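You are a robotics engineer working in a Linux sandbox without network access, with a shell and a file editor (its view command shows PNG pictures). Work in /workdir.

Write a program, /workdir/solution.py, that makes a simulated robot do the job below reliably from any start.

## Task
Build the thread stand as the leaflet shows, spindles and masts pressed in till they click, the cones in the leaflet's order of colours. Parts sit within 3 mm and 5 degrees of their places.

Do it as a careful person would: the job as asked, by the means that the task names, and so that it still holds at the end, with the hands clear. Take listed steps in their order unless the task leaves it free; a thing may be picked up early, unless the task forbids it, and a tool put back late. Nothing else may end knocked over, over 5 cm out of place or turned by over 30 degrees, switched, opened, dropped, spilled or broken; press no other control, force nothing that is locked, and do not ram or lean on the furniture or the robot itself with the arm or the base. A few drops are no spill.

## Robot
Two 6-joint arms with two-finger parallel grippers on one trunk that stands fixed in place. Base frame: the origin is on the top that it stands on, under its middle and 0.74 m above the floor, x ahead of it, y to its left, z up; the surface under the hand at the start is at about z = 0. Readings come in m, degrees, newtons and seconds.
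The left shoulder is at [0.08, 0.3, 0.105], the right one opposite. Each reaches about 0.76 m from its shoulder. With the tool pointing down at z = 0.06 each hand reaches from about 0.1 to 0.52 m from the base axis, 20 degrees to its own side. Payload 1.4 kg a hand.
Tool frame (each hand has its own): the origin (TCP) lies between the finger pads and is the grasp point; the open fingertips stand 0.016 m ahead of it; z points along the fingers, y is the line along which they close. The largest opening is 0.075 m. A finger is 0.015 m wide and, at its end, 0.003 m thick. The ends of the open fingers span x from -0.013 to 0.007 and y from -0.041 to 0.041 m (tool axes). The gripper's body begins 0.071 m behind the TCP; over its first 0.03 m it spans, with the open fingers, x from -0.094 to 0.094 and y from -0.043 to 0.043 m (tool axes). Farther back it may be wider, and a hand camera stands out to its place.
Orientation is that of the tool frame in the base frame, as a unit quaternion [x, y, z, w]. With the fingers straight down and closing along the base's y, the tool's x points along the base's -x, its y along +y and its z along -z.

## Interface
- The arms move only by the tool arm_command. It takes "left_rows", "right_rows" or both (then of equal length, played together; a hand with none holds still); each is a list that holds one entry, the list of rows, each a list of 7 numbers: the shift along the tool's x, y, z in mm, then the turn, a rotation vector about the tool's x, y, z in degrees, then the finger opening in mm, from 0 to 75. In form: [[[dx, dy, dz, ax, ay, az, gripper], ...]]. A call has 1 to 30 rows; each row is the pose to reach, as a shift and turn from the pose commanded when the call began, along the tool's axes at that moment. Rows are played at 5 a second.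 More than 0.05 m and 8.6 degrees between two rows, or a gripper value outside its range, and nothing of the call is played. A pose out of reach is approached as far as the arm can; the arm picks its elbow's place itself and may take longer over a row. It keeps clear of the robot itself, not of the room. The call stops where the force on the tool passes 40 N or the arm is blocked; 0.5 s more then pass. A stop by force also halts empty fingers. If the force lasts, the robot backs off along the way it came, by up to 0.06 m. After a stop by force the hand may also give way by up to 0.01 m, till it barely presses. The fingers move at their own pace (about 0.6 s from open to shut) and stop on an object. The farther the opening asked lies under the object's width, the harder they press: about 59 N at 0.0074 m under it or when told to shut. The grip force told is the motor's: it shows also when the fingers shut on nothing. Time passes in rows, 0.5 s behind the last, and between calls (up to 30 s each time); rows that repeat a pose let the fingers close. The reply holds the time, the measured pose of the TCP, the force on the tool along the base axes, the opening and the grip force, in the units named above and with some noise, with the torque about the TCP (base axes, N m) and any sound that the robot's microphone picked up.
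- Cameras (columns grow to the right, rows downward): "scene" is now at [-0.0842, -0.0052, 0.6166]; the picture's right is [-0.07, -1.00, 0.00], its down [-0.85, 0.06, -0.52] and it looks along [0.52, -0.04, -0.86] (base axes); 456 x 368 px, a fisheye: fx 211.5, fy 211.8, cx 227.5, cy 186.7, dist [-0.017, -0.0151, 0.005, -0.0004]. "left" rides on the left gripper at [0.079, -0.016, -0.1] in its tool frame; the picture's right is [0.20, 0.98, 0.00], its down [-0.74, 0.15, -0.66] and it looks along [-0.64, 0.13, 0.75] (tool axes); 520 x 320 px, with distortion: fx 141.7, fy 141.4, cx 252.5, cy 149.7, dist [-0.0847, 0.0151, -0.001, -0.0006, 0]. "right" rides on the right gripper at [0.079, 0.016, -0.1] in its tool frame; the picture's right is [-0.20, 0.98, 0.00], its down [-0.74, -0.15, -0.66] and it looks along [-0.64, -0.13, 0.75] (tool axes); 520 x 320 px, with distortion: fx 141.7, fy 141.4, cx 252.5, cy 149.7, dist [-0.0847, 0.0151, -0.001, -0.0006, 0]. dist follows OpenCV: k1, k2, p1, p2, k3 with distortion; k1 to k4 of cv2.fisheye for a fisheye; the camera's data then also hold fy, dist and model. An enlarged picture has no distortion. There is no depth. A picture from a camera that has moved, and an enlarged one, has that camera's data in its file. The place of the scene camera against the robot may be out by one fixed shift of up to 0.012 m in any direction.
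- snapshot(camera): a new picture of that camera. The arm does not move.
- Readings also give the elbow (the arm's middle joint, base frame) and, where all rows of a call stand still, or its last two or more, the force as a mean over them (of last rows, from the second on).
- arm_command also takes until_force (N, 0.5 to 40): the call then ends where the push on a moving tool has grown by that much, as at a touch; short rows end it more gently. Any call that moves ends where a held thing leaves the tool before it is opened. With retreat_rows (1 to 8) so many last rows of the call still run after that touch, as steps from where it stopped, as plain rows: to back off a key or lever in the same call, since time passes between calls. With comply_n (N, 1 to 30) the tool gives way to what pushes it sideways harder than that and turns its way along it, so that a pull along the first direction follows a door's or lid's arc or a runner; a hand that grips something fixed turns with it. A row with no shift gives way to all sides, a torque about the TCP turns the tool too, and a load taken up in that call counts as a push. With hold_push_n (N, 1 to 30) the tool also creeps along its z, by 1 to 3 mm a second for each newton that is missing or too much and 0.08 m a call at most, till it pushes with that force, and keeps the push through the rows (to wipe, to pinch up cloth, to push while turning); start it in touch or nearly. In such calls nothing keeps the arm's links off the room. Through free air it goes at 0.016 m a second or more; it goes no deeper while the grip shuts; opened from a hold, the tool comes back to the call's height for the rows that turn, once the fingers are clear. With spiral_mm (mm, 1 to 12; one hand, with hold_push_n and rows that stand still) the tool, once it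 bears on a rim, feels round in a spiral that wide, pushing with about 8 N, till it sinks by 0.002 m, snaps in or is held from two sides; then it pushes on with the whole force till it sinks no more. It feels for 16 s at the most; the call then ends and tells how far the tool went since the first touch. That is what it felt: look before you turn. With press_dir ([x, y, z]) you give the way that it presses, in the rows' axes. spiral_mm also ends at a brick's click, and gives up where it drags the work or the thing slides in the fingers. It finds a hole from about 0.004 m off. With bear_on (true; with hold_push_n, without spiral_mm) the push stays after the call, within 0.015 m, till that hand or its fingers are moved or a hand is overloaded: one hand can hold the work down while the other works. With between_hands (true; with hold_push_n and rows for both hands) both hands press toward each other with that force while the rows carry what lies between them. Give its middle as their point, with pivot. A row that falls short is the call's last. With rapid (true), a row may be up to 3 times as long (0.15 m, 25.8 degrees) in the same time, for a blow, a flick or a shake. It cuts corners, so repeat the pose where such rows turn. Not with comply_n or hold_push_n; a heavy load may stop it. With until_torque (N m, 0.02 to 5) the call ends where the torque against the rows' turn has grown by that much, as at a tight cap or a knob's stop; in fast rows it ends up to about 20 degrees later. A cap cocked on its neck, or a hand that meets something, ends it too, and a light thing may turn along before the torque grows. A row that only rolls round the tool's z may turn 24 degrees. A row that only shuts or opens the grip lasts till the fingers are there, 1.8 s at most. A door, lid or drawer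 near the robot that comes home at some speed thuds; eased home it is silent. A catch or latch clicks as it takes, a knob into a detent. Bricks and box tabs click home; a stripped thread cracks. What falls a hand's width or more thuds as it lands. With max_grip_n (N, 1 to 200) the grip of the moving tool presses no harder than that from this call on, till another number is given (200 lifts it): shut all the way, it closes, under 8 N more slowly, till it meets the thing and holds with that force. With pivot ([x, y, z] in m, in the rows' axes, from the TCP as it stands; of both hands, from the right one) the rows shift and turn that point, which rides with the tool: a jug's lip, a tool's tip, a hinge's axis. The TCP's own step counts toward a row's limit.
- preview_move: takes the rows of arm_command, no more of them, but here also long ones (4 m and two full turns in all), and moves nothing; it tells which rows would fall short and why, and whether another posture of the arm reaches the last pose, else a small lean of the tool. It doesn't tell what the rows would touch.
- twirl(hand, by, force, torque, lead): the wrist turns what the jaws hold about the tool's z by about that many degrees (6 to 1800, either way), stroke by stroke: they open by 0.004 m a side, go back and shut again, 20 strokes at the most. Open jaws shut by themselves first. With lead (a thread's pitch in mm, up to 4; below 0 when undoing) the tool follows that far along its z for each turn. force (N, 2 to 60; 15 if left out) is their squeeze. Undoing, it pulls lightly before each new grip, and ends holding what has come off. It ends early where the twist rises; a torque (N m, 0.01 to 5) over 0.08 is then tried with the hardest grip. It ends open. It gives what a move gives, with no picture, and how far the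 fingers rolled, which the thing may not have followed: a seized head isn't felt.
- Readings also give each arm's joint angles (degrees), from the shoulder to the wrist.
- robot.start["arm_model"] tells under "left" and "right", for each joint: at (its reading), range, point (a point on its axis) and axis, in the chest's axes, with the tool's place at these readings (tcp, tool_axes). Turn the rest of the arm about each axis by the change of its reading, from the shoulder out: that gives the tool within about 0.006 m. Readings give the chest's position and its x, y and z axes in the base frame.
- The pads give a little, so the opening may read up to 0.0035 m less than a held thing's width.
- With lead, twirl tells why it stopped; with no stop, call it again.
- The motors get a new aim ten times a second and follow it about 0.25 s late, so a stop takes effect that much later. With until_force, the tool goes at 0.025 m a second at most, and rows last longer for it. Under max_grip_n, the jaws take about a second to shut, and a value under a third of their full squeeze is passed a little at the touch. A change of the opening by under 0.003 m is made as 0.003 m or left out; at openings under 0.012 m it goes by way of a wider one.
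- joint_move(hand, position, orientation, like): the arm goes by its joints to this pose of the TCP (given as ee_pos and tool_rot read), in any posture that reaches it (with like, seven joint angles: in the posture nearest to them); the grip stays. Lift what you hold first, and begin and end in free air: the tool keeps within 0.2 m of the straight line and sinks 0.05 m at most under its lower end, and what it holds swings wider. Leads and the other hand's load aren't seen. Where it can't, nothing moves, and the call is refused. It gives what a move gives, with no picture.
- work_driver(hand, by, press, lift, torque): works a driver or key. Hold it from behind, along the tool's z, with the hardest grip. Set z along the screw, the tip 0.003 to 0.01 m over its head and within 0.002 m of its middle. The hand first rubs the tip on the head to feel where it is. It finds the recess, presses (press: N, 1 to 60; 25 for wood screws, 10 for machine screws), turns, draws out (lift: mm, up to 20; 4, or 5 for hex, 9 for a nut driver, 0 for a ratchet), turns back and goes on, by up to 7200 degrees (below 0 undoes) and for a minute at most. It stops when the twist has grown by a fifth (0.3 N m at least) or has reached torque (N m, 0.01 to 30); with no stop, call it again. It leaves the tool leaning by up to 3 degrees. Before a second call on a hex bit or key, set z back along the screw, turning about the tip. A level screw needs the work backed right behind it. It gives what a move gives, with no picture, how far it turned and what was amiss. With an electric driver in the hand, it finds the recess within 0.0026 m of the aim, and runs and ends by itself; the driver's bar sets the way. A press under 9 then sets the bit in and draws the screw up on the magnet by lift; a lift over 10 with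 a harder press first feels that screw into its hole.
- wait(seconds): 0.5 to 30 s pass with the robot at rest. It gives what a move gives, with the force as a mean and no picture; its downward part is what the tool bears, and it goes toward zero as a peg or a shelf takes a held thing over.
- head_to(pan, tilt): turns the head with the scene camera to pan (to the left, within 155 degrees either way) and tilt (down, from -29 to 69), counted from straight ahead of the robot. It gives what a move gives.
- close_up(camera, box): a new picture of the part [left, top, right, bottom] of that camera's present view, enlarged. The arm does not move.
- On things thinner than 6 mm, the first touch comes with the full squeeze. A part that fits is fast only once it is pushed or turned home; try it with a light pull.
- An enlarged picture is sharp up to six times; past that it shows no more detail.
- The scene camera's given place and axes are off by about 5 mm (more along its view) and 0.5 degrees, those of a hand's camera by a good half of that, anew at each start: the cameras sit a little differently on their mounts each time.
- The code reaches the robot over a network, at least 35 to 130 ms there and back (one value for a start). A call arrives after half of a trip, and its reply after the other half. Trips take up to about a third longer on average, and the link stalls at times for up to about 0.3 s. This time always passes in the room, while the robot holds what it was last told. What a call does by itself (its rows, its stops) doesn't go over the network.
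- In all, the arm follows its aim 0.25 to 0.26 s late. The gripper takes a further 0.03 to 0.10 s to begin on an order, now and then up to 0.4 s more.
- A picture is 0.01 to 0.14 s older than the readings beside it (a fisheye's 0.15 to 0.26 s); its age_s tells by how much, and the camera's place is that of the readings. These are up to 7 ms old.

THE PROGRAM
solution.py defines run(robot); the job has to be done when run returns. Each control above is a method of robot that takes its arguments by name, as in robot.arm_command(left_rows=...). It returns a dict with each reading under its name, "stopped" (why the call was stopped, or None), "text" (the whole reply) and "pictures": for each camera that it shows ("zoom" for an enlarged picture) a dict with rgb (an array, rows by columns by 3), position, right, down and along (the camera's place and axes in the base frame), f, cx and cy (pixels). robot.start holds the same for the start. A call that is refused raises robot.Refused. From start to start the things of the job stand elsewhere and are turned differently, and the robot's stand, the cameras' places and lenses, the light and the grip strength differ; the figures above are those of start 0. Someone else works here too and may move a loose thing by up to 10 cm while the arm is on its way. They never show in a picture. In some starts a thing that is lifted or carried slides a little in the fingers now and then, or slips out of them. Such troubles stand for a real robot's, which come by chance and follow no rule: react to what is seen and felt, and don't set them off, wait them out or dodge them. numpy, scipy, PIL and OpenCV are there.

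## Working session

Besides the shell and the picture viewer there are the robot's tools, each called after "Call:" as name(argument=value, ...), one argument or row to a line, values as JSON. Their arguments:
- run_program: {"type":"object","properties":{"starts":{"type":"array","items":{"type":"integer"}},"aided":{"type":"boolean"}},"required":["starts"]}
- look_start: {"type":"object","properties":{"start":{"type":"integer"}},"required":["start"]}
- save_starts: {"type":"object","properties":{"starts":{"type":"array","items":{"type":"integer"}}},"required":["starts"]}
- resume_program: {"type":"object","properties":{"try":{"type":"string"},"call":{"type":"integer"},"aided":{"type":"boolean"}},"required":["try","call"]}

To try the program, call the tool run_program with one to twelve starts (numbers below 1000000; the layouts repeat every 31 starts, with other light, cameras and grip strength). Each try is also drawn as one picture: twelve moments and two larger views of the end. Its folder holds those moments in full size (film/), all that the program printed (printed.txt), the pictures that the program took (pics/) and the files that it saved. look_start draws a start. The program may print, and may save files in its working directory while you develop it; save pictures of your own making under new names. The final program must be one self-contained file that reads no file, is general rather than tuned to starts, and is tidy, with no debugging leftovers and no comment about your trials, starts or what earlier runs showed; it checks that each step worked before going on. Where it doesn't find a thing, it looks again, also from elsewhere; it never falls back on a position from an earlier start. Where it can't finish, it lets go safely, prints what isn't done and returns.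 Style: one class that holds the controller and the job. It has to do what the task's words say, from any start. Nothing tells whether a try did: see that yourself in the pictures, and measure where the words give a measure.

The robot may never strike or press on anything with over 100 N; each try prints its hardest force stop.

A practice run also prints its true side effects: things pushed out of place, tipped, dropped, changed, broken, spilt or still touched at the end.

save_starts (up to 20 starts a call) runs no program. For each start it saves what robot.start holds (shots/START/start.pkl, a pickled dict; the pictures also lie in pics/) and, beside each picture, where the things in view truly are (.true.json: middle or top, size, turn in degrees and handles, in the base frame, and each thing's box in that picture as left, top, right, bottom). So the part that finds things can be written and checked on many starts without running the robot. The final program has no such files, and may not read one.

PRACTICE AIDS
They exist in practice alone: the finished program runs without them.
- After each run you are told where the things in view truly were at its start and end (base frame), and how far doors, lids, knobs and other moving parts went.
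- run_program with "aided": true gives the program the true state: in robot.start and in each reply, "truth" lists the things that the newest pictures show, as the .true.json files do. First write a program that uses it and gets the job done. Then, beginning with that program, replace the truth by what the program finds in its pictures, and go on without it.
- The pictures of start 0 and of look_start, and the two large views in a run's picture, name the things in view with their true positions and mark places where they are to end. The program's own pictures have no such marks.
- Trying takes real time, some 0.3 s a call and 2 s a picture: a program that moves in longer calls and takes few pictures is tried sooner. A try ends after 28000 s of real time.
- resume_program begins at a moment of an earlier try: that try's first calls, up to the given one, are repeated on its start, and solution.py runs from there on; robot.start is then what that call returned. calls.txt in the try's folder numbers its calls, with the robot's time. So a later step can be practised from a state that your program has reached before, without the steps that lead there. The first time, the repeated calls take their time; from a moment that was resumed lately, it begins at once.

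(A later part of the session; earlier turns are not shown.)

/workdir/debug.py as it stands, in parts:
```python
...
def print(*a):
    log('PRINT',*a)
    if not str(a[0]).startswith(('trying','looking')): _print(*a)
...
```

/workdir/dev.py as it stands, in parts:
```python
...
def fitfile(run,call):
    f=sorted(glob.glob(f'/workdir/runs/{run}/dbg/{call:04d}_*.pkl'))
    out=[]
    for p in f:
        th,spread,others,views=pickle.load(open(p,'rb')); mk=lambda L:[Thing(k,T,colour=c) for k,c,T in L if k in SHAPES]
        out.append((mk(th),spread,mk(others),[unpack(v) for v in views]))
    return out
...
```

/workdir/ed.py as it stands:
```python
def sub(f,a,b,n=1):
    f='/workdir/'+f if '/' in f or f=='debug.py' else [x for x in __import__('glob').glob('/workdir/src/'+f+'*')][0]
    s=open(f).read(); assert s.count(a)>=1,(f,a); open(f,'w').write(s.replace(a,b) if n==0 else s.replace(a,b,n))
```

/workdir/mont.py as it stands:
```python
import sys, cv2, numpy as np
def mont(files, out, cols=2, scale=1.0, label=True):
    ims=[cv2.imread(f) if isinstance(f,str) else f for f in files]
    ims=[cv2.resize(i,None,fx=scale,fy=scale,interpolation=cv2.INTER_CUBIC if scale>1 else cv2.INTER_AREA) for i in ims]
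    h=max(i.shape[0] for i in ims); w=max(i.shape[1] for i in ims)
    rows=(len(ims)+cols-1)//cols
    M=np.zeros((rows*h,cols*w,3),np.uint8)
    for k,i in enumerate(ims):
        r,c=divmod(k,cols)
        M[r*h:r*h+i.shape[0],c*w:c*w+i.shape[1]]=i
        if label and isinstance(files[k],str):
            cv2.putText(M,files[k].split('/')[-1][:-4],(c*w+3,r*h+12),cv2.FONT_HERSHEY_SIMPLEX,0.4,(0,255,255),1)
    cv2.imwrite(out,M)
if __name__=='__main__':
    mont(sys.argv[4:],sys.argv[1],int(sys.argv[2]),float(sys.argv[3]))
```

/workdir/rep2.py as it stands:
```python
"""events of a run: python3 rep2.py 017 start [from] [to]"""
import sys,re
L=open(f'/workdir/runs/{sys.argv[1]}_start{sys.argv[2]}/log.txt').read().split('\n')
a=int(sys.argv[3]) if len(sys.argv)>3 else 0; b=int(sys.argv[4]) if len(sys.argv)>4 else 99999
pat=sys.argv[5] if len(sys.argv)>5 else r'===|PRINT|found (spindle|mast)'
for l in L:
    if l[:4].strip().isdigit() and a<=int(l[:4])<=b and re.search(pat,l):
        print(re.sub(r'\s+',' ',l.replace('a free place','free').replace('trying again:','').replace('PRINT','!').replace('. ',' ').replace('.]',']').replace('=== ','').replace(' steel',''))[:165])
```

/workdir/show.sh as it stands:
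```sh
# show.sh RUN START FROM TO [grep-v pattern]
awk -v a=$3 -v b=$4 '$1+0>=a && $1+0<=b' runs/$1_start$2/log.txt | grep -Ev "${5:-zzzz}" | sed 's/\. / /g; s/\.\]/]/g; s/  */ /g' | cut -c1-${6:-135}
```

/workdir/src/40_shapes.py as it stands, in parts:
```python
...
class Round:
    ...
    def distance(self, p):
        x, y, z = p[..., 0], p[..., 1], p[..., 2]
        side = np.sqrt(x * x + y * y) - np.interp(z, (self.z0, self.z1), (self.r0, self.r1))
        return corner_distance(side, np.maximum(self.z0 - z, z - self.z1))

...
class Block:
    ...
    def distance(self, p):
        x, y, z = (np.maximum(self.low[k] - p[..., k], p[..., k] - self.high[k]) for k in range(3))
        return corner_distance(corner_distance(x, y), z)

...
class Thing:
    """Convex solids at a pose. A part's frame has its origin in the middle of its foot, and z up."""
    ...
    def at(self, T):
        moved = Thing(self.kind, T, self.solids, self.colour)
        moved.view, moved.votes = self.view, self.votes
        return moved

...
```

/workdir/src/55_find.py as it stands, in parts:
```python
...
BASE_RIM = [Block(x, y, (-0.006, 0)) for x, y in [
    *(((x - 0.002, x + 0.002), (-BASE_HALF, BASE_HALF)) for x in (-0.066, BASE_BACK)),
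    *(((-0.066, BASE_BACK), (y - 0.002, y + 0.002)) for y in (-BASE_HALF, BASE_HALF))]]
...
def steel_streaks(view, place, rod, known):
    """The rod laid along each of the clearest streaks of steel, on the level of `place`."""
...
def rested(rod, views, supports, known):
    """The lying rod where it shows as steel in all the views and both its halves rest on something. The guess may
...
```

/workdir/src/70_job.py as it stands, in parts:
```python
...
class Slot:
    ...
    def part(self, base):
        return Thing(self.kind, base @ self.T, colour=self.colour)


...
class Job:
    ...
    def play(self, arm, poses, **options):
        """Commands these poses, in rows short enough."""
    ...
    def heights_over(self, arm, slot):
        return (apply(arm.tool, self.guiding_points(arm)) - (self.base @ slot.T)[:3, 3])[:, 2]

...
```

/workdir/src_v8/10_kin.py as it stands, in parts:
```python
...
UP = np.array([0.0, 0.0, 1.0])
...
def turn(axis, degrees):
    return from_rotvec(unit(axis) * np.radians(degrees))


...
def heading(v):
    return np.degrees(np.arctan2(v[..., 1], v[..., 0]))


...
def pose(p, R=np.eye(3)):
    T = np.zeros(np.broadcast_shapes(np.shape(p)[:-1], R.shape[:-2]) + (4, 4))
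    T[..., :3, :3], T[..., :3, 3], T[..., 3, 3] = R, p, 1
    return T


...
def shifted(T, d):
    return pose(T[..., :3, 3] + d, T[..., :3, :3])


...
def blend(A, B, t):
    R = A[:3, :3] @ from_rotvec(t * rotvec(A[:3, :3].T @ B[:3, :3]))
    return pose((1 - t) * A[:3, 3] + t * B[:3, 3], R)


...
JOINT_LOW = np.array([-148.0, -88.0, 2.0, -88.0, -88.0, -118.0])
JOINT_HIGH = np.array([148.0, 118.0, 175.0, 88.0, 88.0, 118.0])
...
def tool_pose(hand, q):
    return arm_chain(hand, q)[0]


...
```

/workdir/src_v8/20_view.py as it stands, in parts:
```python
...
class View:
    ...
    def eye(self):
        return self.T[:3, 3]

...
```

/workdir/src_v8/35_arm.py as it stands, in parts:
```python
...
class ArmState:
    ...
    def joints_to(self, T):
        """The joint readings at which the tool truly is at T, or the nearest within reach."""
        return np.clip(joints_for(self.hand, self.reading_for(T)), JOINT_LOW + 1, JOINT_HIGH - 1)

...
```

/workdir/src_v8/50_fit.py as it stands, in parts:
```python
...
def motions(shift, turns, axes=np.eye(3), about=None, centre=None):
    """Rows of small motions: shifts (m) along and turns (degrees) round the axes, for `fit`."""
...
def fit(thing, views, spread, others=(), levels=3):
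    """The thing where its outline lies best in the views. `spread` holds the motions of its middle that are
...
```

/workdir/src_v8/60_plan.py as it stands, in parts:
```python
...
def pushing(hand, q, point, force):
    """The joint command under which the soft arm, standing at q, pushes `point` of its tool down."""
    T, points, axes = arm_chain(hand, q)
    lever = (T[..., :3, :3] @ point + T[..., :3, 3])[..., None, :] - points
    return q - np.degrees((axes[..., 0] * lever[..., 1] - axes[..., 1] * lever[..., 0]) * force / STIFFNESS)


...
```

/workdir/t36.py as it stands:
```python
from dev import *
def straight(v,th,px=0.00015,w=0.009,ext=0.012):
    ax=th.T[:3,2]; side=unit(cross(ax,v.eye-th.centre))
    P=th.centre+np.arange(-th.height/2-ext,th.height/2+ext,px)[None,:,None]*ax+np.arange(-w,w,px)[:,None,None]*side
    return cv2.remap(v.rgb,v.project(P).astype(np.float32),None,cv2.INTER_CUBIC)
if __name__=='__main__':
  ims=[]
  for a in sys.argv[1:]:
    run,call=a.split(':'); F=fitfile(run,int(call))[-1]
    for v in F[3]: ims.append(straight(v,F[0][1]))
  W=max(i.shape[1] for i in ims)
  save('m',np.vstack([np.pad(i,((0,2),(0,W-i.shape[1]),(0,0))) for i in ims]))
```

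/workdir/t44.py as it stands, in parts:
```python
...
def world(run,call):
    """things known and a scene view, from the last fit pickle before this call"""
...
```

View /workdir/view/m.png

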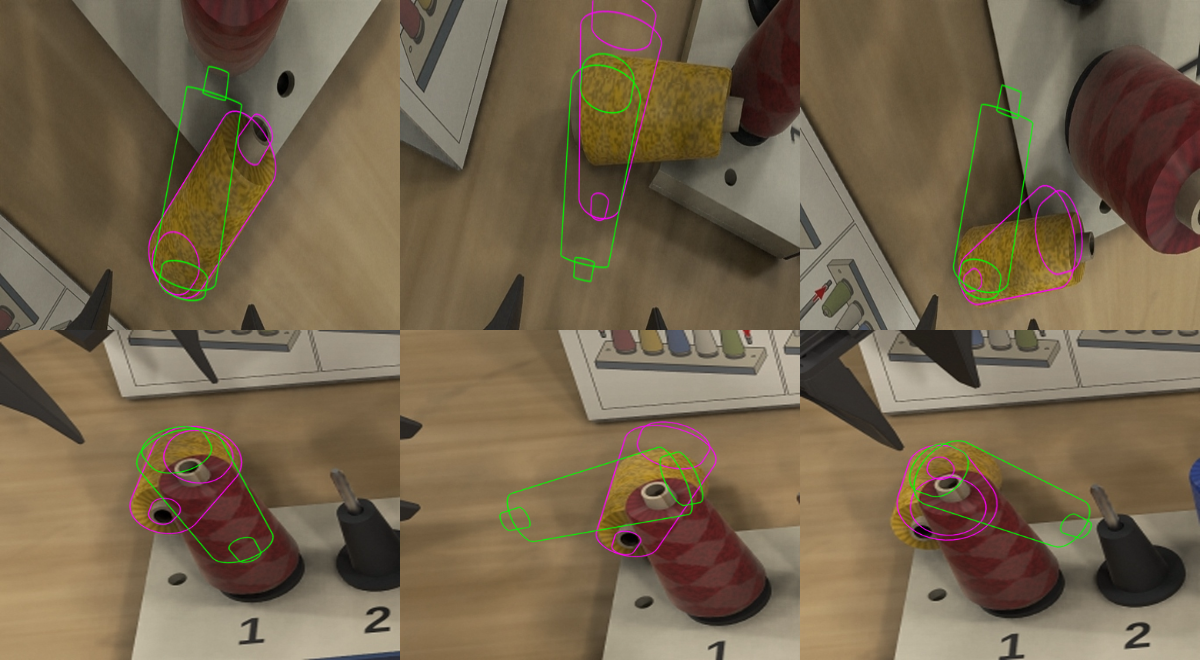

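```bash
cd /workdir && cat > t61.py <<'E'
from dev import *
import time
np.set_printoptions(precision=1)
def fit_anyhow(part,views,others):
    pool=[part.at(pose(part.centre+0.015*UP,turn(UP,yaw)@turn([0,1,0],75))@pose(-part.middle)) for yaw in range(0,360,45)]
    for keep,shift,angle,levels in ((5,0.018,14,1),(3,0.012,14,2),(2,0.008,10,2),(1,0.003,4,3)):
        pool=sorted((fit(t,views,motions(shift,angle),others,levels) for t in pool),key=lambda t:-t.match)[:keep]
    return pool[0]
for c in (783,808,861):
    (g,f),sp,o,V=fitfile('021_start135',c)[0]; V[0].doubts=np.eye(3)*0.001; t=time.time()
    r=fit_anyhow(g,V,o); print(c,r.centre*1000,'lean %.0f hd %.0f m %.2f s %.2f'%(r.lean,heading(r.T[:3,2]),r.match,r.seen),time.time()-t)
E
OMP_NUM_THREADS=1 python3 t61.py; grep -h "is not where it was" runs/01[789]*/log.txt runs/02*/log.txt | awk '{print $6}' | sort | uniq -c
```

```text
783 [405.  268.   44.5] lean 61 hd -173 m 0.60 s 0.88 0.9068450927734375
808 [405.7 268.6  44. ] lean 62 hd -173 m 0.59 s 0.88 0.8549025058746338
861 [405.3 268.4  44.4] lean 62 hd -173 m 0.61 s 0.89 0.8912591934204102
     14 cone
      8 holder
     23 mast
     10 spindle
```

```bash
cd /workdir && python3 - <<'E'
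from ed import sub
sub('55','''def steel_image(''','''def fit_anyhow(part, views, others):
    """The fallen part where two views show it, however it is turned or propped up."""
    pool = [part.at(pose(part.centre + 0.015 * UP, turn(UP, yaw) @ turn([0, 1, 0], 75)) @ pose(-part.middle))
            for yaw in range(0, 360, 45)]
    for keep, shift, angle, levels in ((5, 0.018, 14, 1), (3, 0.012, 14, 2), (2, 0.008, 10, 2), (1, 0.003, 4, 3)):
        pool = sorted((fit(t, views, motions(shift, angle), others, levels) for t in pool), key=lambda t: -t.match)[:keep]
    return pool[0]


def steel_image(''')
sub('70','''            found = max(found, free, key=lambda f: f.match)
        if part.kind == 'bar':''','''            found = max(found, free, key=lambda f: f.match)
        if len(views) > 1 and part.lean > 25 and found.match < 0.45 and part.kind in ('cone', 'holder'):
            free = fit_anyhow(part, views, others)
            found = free if free.match > 0.47 and min(t.distance(free.centre) for t in others) > 0.004 else found
        if part.kind == 'bar':''')
E
python3 rep2.py 021 133 1400 2400 '===|PRINT|TEXT|found' | cut -c1-190 | head -60
```

```text
1404 mast -> mast 1 0s cost 2.6 right [ 455 -366 104] lean 0 grip 25/135 | take 0.1 p[ 455 -367 155] hd 3 tilt 25 open 35 | put 1.5 p[355 35 149] hd 42 tilt 25
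1494 TEXT ['heard: snap'] w 0.0627 0.0098
1502 mast -> mast 2 0s cost 2.2 right [ 498 -365 104] lean 0 grip 30/135 | take 0.0 p[ 498 -365 155] hd -7 tilt 30 open 35 | put 0.7 p[ 367 -275 149] hd 42 tilt 30
1516 ! FORCED DROP mast p[ 399 -293 195] hd 30 tilt 29
1517 ! the held thing left the tool (forced)
1561 found mast [ 463.9 -261.8 11.2] lean 90 11s
1562 mast -> free 11s cost 25.0 right [ 464 -262 11] lean 90 grip 90/115 | take 3.3 p[ 483 -237 24] hd -42 tilt 8 open 26 | put 18.9 p[259 155 25] hd 92 tilt 8
1620 found mast [254.5 157.9 25.2] lean 48 9s
1621 mast -> mast 2 0s cost 5.3 right [255 158 25] lean 48 grip 25/135 | take 3.5 p[218 148 59] hd 24 tilt 24 open 35 | put 0.7 p[ 367 -275 149] hd 32 tilt 25
1630 ! a mast lies otherwise than thought
1635 mast -> mast 2 10s cost 23.1 left [292 167 11] lean 90 grip 90/135 | take 0.7 p[343 168 24] hd -178 tilt 0 open 35 | put 19.1 p[ 356 -267 149] hd -38 tilt 90
1926 ! mast 2 does not go in
2253 ! mast 2 does not go in
2312 found mast [283.3 152.6 11.5] lean 90 11s
2314 mast -> mast 2 11s cost 18.3 left [283 153 12] lean 90 grip 70/86 | take 1.1 p[284 154 27] hd -133 tilt 20 open 35 | put 13.8 p[ 352 -270 100] hd -18 tilt 70
2380 TEXT ['heard: snap', 'stopped in row 2 (left hand): the arm was blocked; the commanded pose is now the measured one'] w 0.0095 0.0347
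2383 ! the left arm stopped: stopped in row 2 (left hand): the arm was blocked; the commanded pose is now the measured one
2395 mast -> mast 2 0s cost 1.8 right [ 364 -275 104] lean 1 grip 25/135 | take 0.0 p[ 363 -275 155] hd 2 tilt 26 open 35 | put 0.7 p[ 367 -275 149] hd 32 tilt 25
```

```bash
cd /workdir && sh show.sh 021 133 2368 2392 'insp|reg |track|hover|fit rack' 170 | head -30; cat t46.py | head -40; cat t44.py | head -50
```

```text
2369 fit mast d [-0.6 0.1 -0.2] [0.1 1 0 ] m 0.63 s 0.30 dr [ 0.2 0 -0 ] nv 2 c [ 366.4 -276.3 122 ] lean 0.2 
2372 settle 3 [-0 0.2 -0.5]
2375 fit mast d [ 0.6 -0.1 -0.4] [-0.1 -0.1 -0.1] m 0.63 s 0.30 dr [0.1 0.1 0 ] nv 2 c [ 367.3 -276.1 120.9] lean 0.3 
2376 dip [ 0.8 -0.7 6.9] -> [1.1 0.2 0.5]
2377 glide [ 351.3 -270.8 99 ] err [ 1.4 -0.9 2.3] F [ 0.8 -4.7 0.2] w 9.5
2378 press [-1.4 -1.2 2.1] F [1.1 0.8 3.8] w 9.5
2379 press [-2 -0.8 -3.9] F [-0.4 4.6 6.7] w 9.5
2380 TEXT ['heard: snap', 'stopped in row 2 (left hand): the arm was blocked; the commanded pose is now the measured one'] w 0.0095 0.0347
2381 press [-2.4 -0.9 -0.2] F [ 1.7 1.8 -7.6] w 9.8
2381 glide [ 351.6 -271.1 129 ] err [ -2.3 0.4 -36.2] F [ 1.7 1.8 -7.6] w 9.8
2382 press [-4.8 -0.1 0.3] F [ 1.1 3.2 -7.5] w 9.8
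2382 glide [ 352.8 -272.8 129.7] err [ -2.4 0.8 -35.7] F [ 1.1 3.2 -7.5] w 9.8
2383 press [-9.5 3.4 0.4] F [ 0.8 2.6 -9.5] w 9.8
2383 glide [ 353.1 -274.7 130.1] err [ -4.7 3.4 -35.6] F [ 0.8 2.6 -9.5] w 9.8
2383 PRINT trying again: the left arm stopped: stopped in row 2 (left hand): the arm was blocked; the commanded pose is now the measured one
2384 fingers 34.7
2386 resync left True
2388 travel left p[ 8 667 289] hd 98 tilt 33 err [ 2.5 -0.7 -1 ] 0.2s
2392 fit mast d [-0.1 -0.3 0.1] [ 0.2 0.8 -0 ] m 0.23 s 0.81 dr [0 0 0] nv 1 c [ 455.7 -367 104 ] lean 0.9 
from t36 import *
import re,time
np.set_printoptions(precision=1)
S=[('32',293),('32',289),('31',367),('31',300),('34',357),('35',309),('37',259),('39',345),('39',390),('44',165),('46',314),('47',153),('40',167),('40',338),('39',995),('39',1014)]
rng=np.random.default_rng(1); bad=0
for run,call in S:
    (th,f),spread,others,views=fitfile('017_start'+run,call)[0]
    bench=[o for o in others if o.kind=='base'][0].T
    others=[o if o.kind!='rack' else Thing('rack',o.T) for o in others]
    sup=others+[Thing('ground', np.eye(4), [Block((-0.3, 1), (-1, 1), (-0.2, 0))]),Thing('ground', bench, [MAT]), Thing('rest', bench, BAR_REST)]
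    known=[o for o in others if o.kind not in('base','rack')]+[Thing('rim',bench,BASE_RIM)]
    r=rested(th,views,sup,known); out=[]
    for k in range(4):
        vs=views if k%2 else views[::-1]
        ends=apply(r.T,np.outer([0,r.height],UP)); ends=ends+unit(ends-vs[-1].eye)*rng.uniform(-0.07,0.07,(2,1))
        R=swing(UP,ends[1]-ends[0]); g=r.at(pose(ends.mean(0)-R@r.middle,R))
        n=rested(g,vs,sup,known); e=np.linalg.norm(n.centre-r.centre)*1000; out.append('%.0f/%.2f'%(e,n.match)); bad+=e>6
    print(run,call,th.kind,'m %.2f z %.1f'%(r.match,r.centre[2]*1000),out)
print(bad)
from dev import *
import re,time
def world(run,call):
    """things known and a scene view, from the last fit pickle before this call"""
    fs=[f for f in sorted(glob.glob(f'runs/{run}/dbg/*.pkl')) if int(f.split('/')[-1][:4])<=call]
    for p in fs[::-1]:
        th,spread,others,views=pickle.load(open(p,'rb'))
        if len(others)>8: break
    things=[Thing(k,T,colour=c) for k,c,T in others if k in SHAPES]; far=unpack(views[-1])
    bench=[t for t in things if t.kind=='base'][0].T
    fix=HEAD_POST+[arm_links(hand, np.array([98.0, 12.0, 55.0, 80.0, 0.0, 0.0]))[0] for hand in SIDE]+[Thing('ground', np.eye(4), [Block((-0.3, 1), (-1, 1), (-0.2, 0))]),
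          Thing('ground', bench, [MAT]), Thing('rest', bench, BAR_REST),Thing('leaflet', bench @ LEAFLET_PLACE, [LEAFLET])]+[Thing('leaflet', bench @ T, [block]) for T, block in NEIGHBOURS]
    return things,fix,bench,far
def zooms(run):
    return sorted(glob.glob(f'runs/{run}/pics/*zoom.png'),key=lambda f:int(f.split('/')[-1].split('_')[0]))
def last_tiles(run,far,bench,upto=None):
    out={}
    for f in zooms(run)[:upto][::-1]:
        d=json.load(open(f[:-4]+'.json'))
        if np.linalg.norm(np.array(d['position'])-far.data['position'])>0.002: continue
        v=View(load(f).data,far.T,far.white)
        c=v.at_height([v.w/2,v.h/2],0.012); P=apply(bench,TILES); k=np.argmin(np.linalg.norm(P-c,axis=1))
        if np.linalg.norm(P[k]-c)<0.06 and 0.25<v.pixel_size(P[k])*v.w<0.5 and k not in out: out[k]=(v,P[k])
        if len(out)==len(TILES): break
    return out
if __name__=='__main__':
    D={}
    for s,call in ((66,650),(76,490),(72,1160),(81,600),(64,2300),(68,970)):
        run=f'018_start{s}'; things,fix,bench,far=world(run,call); T=last_tiles(run,far,bench); print(s,len(T),[t.kind[:3] for t in things])
        D[s]=(things,fix,bench,T)
    ims=[]
    for s,p in ((66,[0.344,-0.335,0.08]),(76,[0.38,-0.345,0.08]),(72,[0.413,-0.282,0.09])):
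        T=D[s][3]; k=min(T,key=lambda k:np.linalg.norm(T[k][1]-p)); ims.append(T[k][0].rgb); print(T[k][0].rgb.shape,T[k][0].pixel_size(p))
    mont([i[...,::-1] for i in ims],'view/m.png',3,1.0)
```

```bash
cd /workdir && OMP_NUM_THREADS=1 python3 t46.py | tail -1; python3 - <<'E'
from ed import sub
sub('70','''        for force in range(6, 34, 3):
            height = self.heights_over(arm, slot)[0]
            if self.clicked or height < -0.008 or force > 12 and height > slot.entry - 0.005:
                break
            q = pushing(arm.hand, arm.joints_to(shifted(seat, height * UP)), arm.held.T[:3, 3], force)
            self.play(arm, [tool_pose(arm.hand, np.clip(q, JOINT_LOW + 0.5, JOINT_HIGH - 0.5))] * 2)
        self.play(arm, [blend(arm.command, arm.read, t) for t in (0.4, 0.7, 0.9)])
        return self.clicked
''','''        try:
            for force in range(6, 34, 3):
                height = self.heights_over(arm, slot)[0]
                if self.clicked or height < -0.008 or force > 12 and height > slot.entry - 0.005:
                    break
                q = pushing(arm.hand, arm.joints_to(shifted(seat, height * UP)), arm.held.T[:3, 3], force)
                self.play(arm, [tool_pose(arm.hand, np.clip(q, JOINT_LOW + 0.5, JOINT_HIGH - 0.5))] * 2)
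            self.play(arm, [blend(arm.command, arm.read, t) for t in (0.4, 0.7, 0.9)])
        except Hitch:
            if not (self.clicked and arm.held):
                raise
        return self.clicked
''')
sub('60',"return [3, 1.5, 4, 14] @","return [3, 1.5, 4, 24] @")
sub('55','''        order = np.argsort(unrest / (0.03 + 0.2 * size) - steel[..., :24].mean((0, 2)) + 0.15 * steel[..., 24:].mean((0, 2)))
        pool = (centres + rod.height * np.array([[-0.5], [0.5]]) * axes)[order[:30]]
''','''        merit = steel[..., :24].mean((0, 2)) - 0.15 * steel[..., 24:].mean((0, 2))
        order = np.concatenate([np.argsort(unrest / slack - merit)[:15] for slack in (0.03, 0.03 + 0.2 * size)])
        pool = (centres + rod.height * np.array([[-0.5], [0.5]]) * axes)[order]
''')
E
OMP_NUM_THREADS=1 python3 t46.py | tail -17; cat > t62.py <<'E'
from t44 import *
np.set_printoptions(precision=1)
for run,call,c in (('021_start130',1084,[0.309,0.177,0.012]),('021_start133',1620,[0.292,0.167,0.012])):
    things,fix,bench,far=world(run,call); (g,f),sp,o,V=fitfile(run,call)[0]
    sup=things+fix; known=[t for t in sup if t.kind not in('ground','base','rack')]+[Thing('rim',bench,BASE_RIM)]
    for v in V:
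        for s in steel_streaks(v,np.array(c)+[0.03,0.02,0],Thing('mast',np.eye(4)),known):
            r=rested(s,[v],sup,known); print(run,s.centre*1000,'->',r.centre*1000,'lean %.0f m %.2f'%(r.lean,r.match))
E
OMP_NUM_THREADS=1 python3 t62.py; grep -E "^(107|108|16[01])[0-9] (glimpse|found)" runs/021_start130/log.txt runs/021_start133/log.txt | cut -c1-150
```

```text
0
32 293 spindle m 0.70 z 9.0 ['3/0.69', '0/0.70', '0/0.70', '0/0.71']
32 289 spindle m 0.79 z 9.0 ['1/0.77', '0/0.79', '0/0.78', '0/0.78']
31 367 spindle m 0.87 z 3.0 ['1/0.87', '0/0.86', '1/0.87', '0/0.88']
31 300 spindle m 0.55 z 33.1 ['2/0.58', '1/0.54', '6/0.41', '1/0.53']
34 357 spindle m 0.72 z 39.0 ['0/0.72', '0/0.73', '2/0.71', '2/0.71']
35 309 spindle m 0.75 z 9.0 ['1/0.77', '0/0.73', '1/0.75', '0/0.76']
37 259 spindle m 0.51 z 33.0 ['3/0.49', '0/0.51', '1/0.46', '1/0.48']
39 345 spindle m 0.74 z 25.4 ['1/0.74', '0/0.75', '1/0.75', '1/0.74']
39 390 spindle m 0.77 z 3.0 ['1/0.78', '1/0.78', '0/0.78', '0/0.77']
44 165 spindle m 0.70 z 33.0 ['0/0.70', '1/0.69', '1/0.70', '1/0.70']
46 314 spindle m 0.86 z 39.0 ['0/0.85', '0/0.86', '4/0.84', '1/0.86']
47 153 spindle m 0.68 z 33.0 ['0/0.67', '1/0.68', '0/0.66', '0/0.67']
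40 167 spindle m 0.56 z 33.0 ['0/0.56', '0/0.57', '0/0.57', '0/0.56']
40 338 spindle m 0.87 z 3.0 ['0/0.87', '0/0.87', '1/0.87', '1/0.83']
39 995 mast m 0.40 z 11.5 ['7/0.42', '5/0.40', '1/0.41', '1/0.42']
39 1014 mast m 0.42 z 11.5 ['5/0.46', '0/0.46', '0/0.43', '3/0.41']
2
021_start130 [313. 178.  12.] -> [313.4 178.9  11.5] lean 90 m 0.71
021_start130 [365.6 182.7  12. ] -> [357.2 179.8  11.5] lean 90 m 0.45
021_start130 [219.9 169.   12. ] -> [225.9 175.4  11.5] lean 90 m 0.38
021_start133 [294.  166.5  12. ] -> [295.  166.5  11.5] lean 90 m 0.71
021_start133 [358.4 174.5  12. ] -> [346.  171.   11.5] lean 90 m 0.42
runs/021_start130/log.txt:1074 glimpse None mast [232.3 161.5 66.2] lean 132 match 0.88 seen 0.00  9s
runs/021_start130/log.txt:1074 glimpse None mast [303.7 178.1 11.5] lean 90 match 0.83 seen 0.00  9s
runs/021_start130/log.txt:1074 glimpse None mast [354. 178.5 11.5] lean 90 match 0.53 seen 0.00  9s
runs/021_start130/log.txt:1074 glimpse None mast [255.3 176.9 11.5] lean 90 match 0.50 seen 0.00  9s
runs/021_start130/log.txt:1074 glimpse None mast [286.3 178.1 11.5] lean 90 match 0.36 seen 0.00  9s
runs/021_start130/log.txt:1084 found mast [269.4 170.3 25. ] lean 49  11s
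runs/021_start133/log.txt:1618 glimpse None mast [221.5 152.3 55.5] lean 132 match 0.87 seen 0.00  8s
runs/021_start133/log.txt:1618 glimpse None mast [285.9 165.8 11.5] lean 90 match 0.84 seen 0.00  8s
runs/021_start133/log.txt:1618 glimpse None mast [231.6 163.8 11.5] lean 90 match 0.45 seen 0.00  8s
runs/021_start133/log.txt:1618 glimpse None mast [270.1 165.8 11.5] lean 90 match 0.38 seen 0.00  8s
```

```bash
cd /workdir && ls && wc -l src/* && cat mk.sh && cat x_drop.py
```

```text
__pycache__
a.txt
b.txt
d1.py
d2.py
d3.py
debug.py
dev.py
e1.py
e2.py
ed.py
exp.py
final.py
g1.py
g2.py
main.py
mk.sh
mont.py
pics
prof.out
psim.py
r1.pkl
r2.pkl
rep.py
rep2.py
replay.py
runs
shots
show.sh
solution.py
src
src_v1
src_v2
src_v3
src_v4
src_v5
src_v6
src_v7
src_v8
start0
t.py
t10.py
t11.py
t12.py
t13.py
t14.py
t15.py
t16.py
t17.py
t18.py
t19.py
t2.py
t20.py
t21.py
t22.py
t23.py
t24.py
t25.py
t26.py
t27.py
t28.py
t29.py
t3.py
t30.py
t31.py
t32.py
t33.py
t34.py
t35.py
t36.py
t37.py
t38.py
t39.py
t4.py
t40.py
t41.py
t42.py
t43.py
t44.py
t45.py
t46.py
t47.pkl
t47.py
t47b.py
t48.py
t49.py
t5.py
t50.py
t51.py
t52.py
t53.pkl
t53.py
t54.py
t55.py
t56.py
t57.pkl
t57.py
t58.py
t59.py
t6.py
t60.py
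t61.py
t62.py
t7.py
t8.py
t9.py
v1.py
v2.py
view
x_drop.py
x_ins.py
x_prev.py
x_rods.py
x_skip.py
x_smoke.py
   160 src/10_kin.py
    87 src/20_view.py
   182 src/30_base.py
   176 src/35_arm.py
   144 src/40_shapes.py
   163 src/50_fit.py
   299 src/55_find.py
   226 src/60_plan.py
   927 src/70_job.py
  2364 total
cd /workdir; cat src/*.py > final.py; if [ "$1" = final ]; then cp final.py solution.py; else cat final.py debug.py $1 > solution.py; fi; python3 -m py_compile solution.py; wc -l final.py

# ---- practice: let go of chosen parts on the way, to exercise the recovery
_travel=Job.travel; SEEN={}
_rng=np.random.default_rng(int(time.time()*1000)%100000+os.getpid())
def travel(s,arm,T):
    if arm.held:
        k=arm.held.kind
        if id(CUR[0])!=CUR[1]:
            CUR[1]=id(CUR[0]); SEEN[k]=SEEN.get(k,0)+1
            if SEEN[k] in DROPS.get(k,()):
                points=np.vstack([hand_points(arm.hand,round(1000*arm.width)),apply(arm.held.T,arm.held.surface(0.008))])
                path=route(arm.hand,arm.tool,T,points,s.obstacles()); n=0 if _rng.random()<0.55 else min(len(path)-1,int(_rng.integers(3,10)))
                if n>1: s.follow(arm,[tool_pose(arm.hand,q) for q in path[1:n]])
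                log('PRINT FORCED DROP',k,hd(arm.tool)); arm.held=None; arm.opening=arm.width+0.012
                try: s.play(arm,[arm.command]*4)
                except Hitch: pass
                arm.opening=0.0; arm.halted=True
                raise Hitch('the held thing left the tool (forced)')
    return _travel(s,arm,T)
Job.travel=travel
CUR=[None,None]; KEEPP=[]
wrapm('take',pre=lambda s,p:(KEEPP.append(p),CUR.__setitem__(0,p)))
DROPS={k:(int(_rng.integers(1,n+1)),) for k,n,p in (('spindle',5,0.8),('holder',5,0.3),('cone',5,0.4),('mast',2,0.6),('bar',1,0.5)) if _rng.random()<p}; CAP=2400; ROUNDS=50
```

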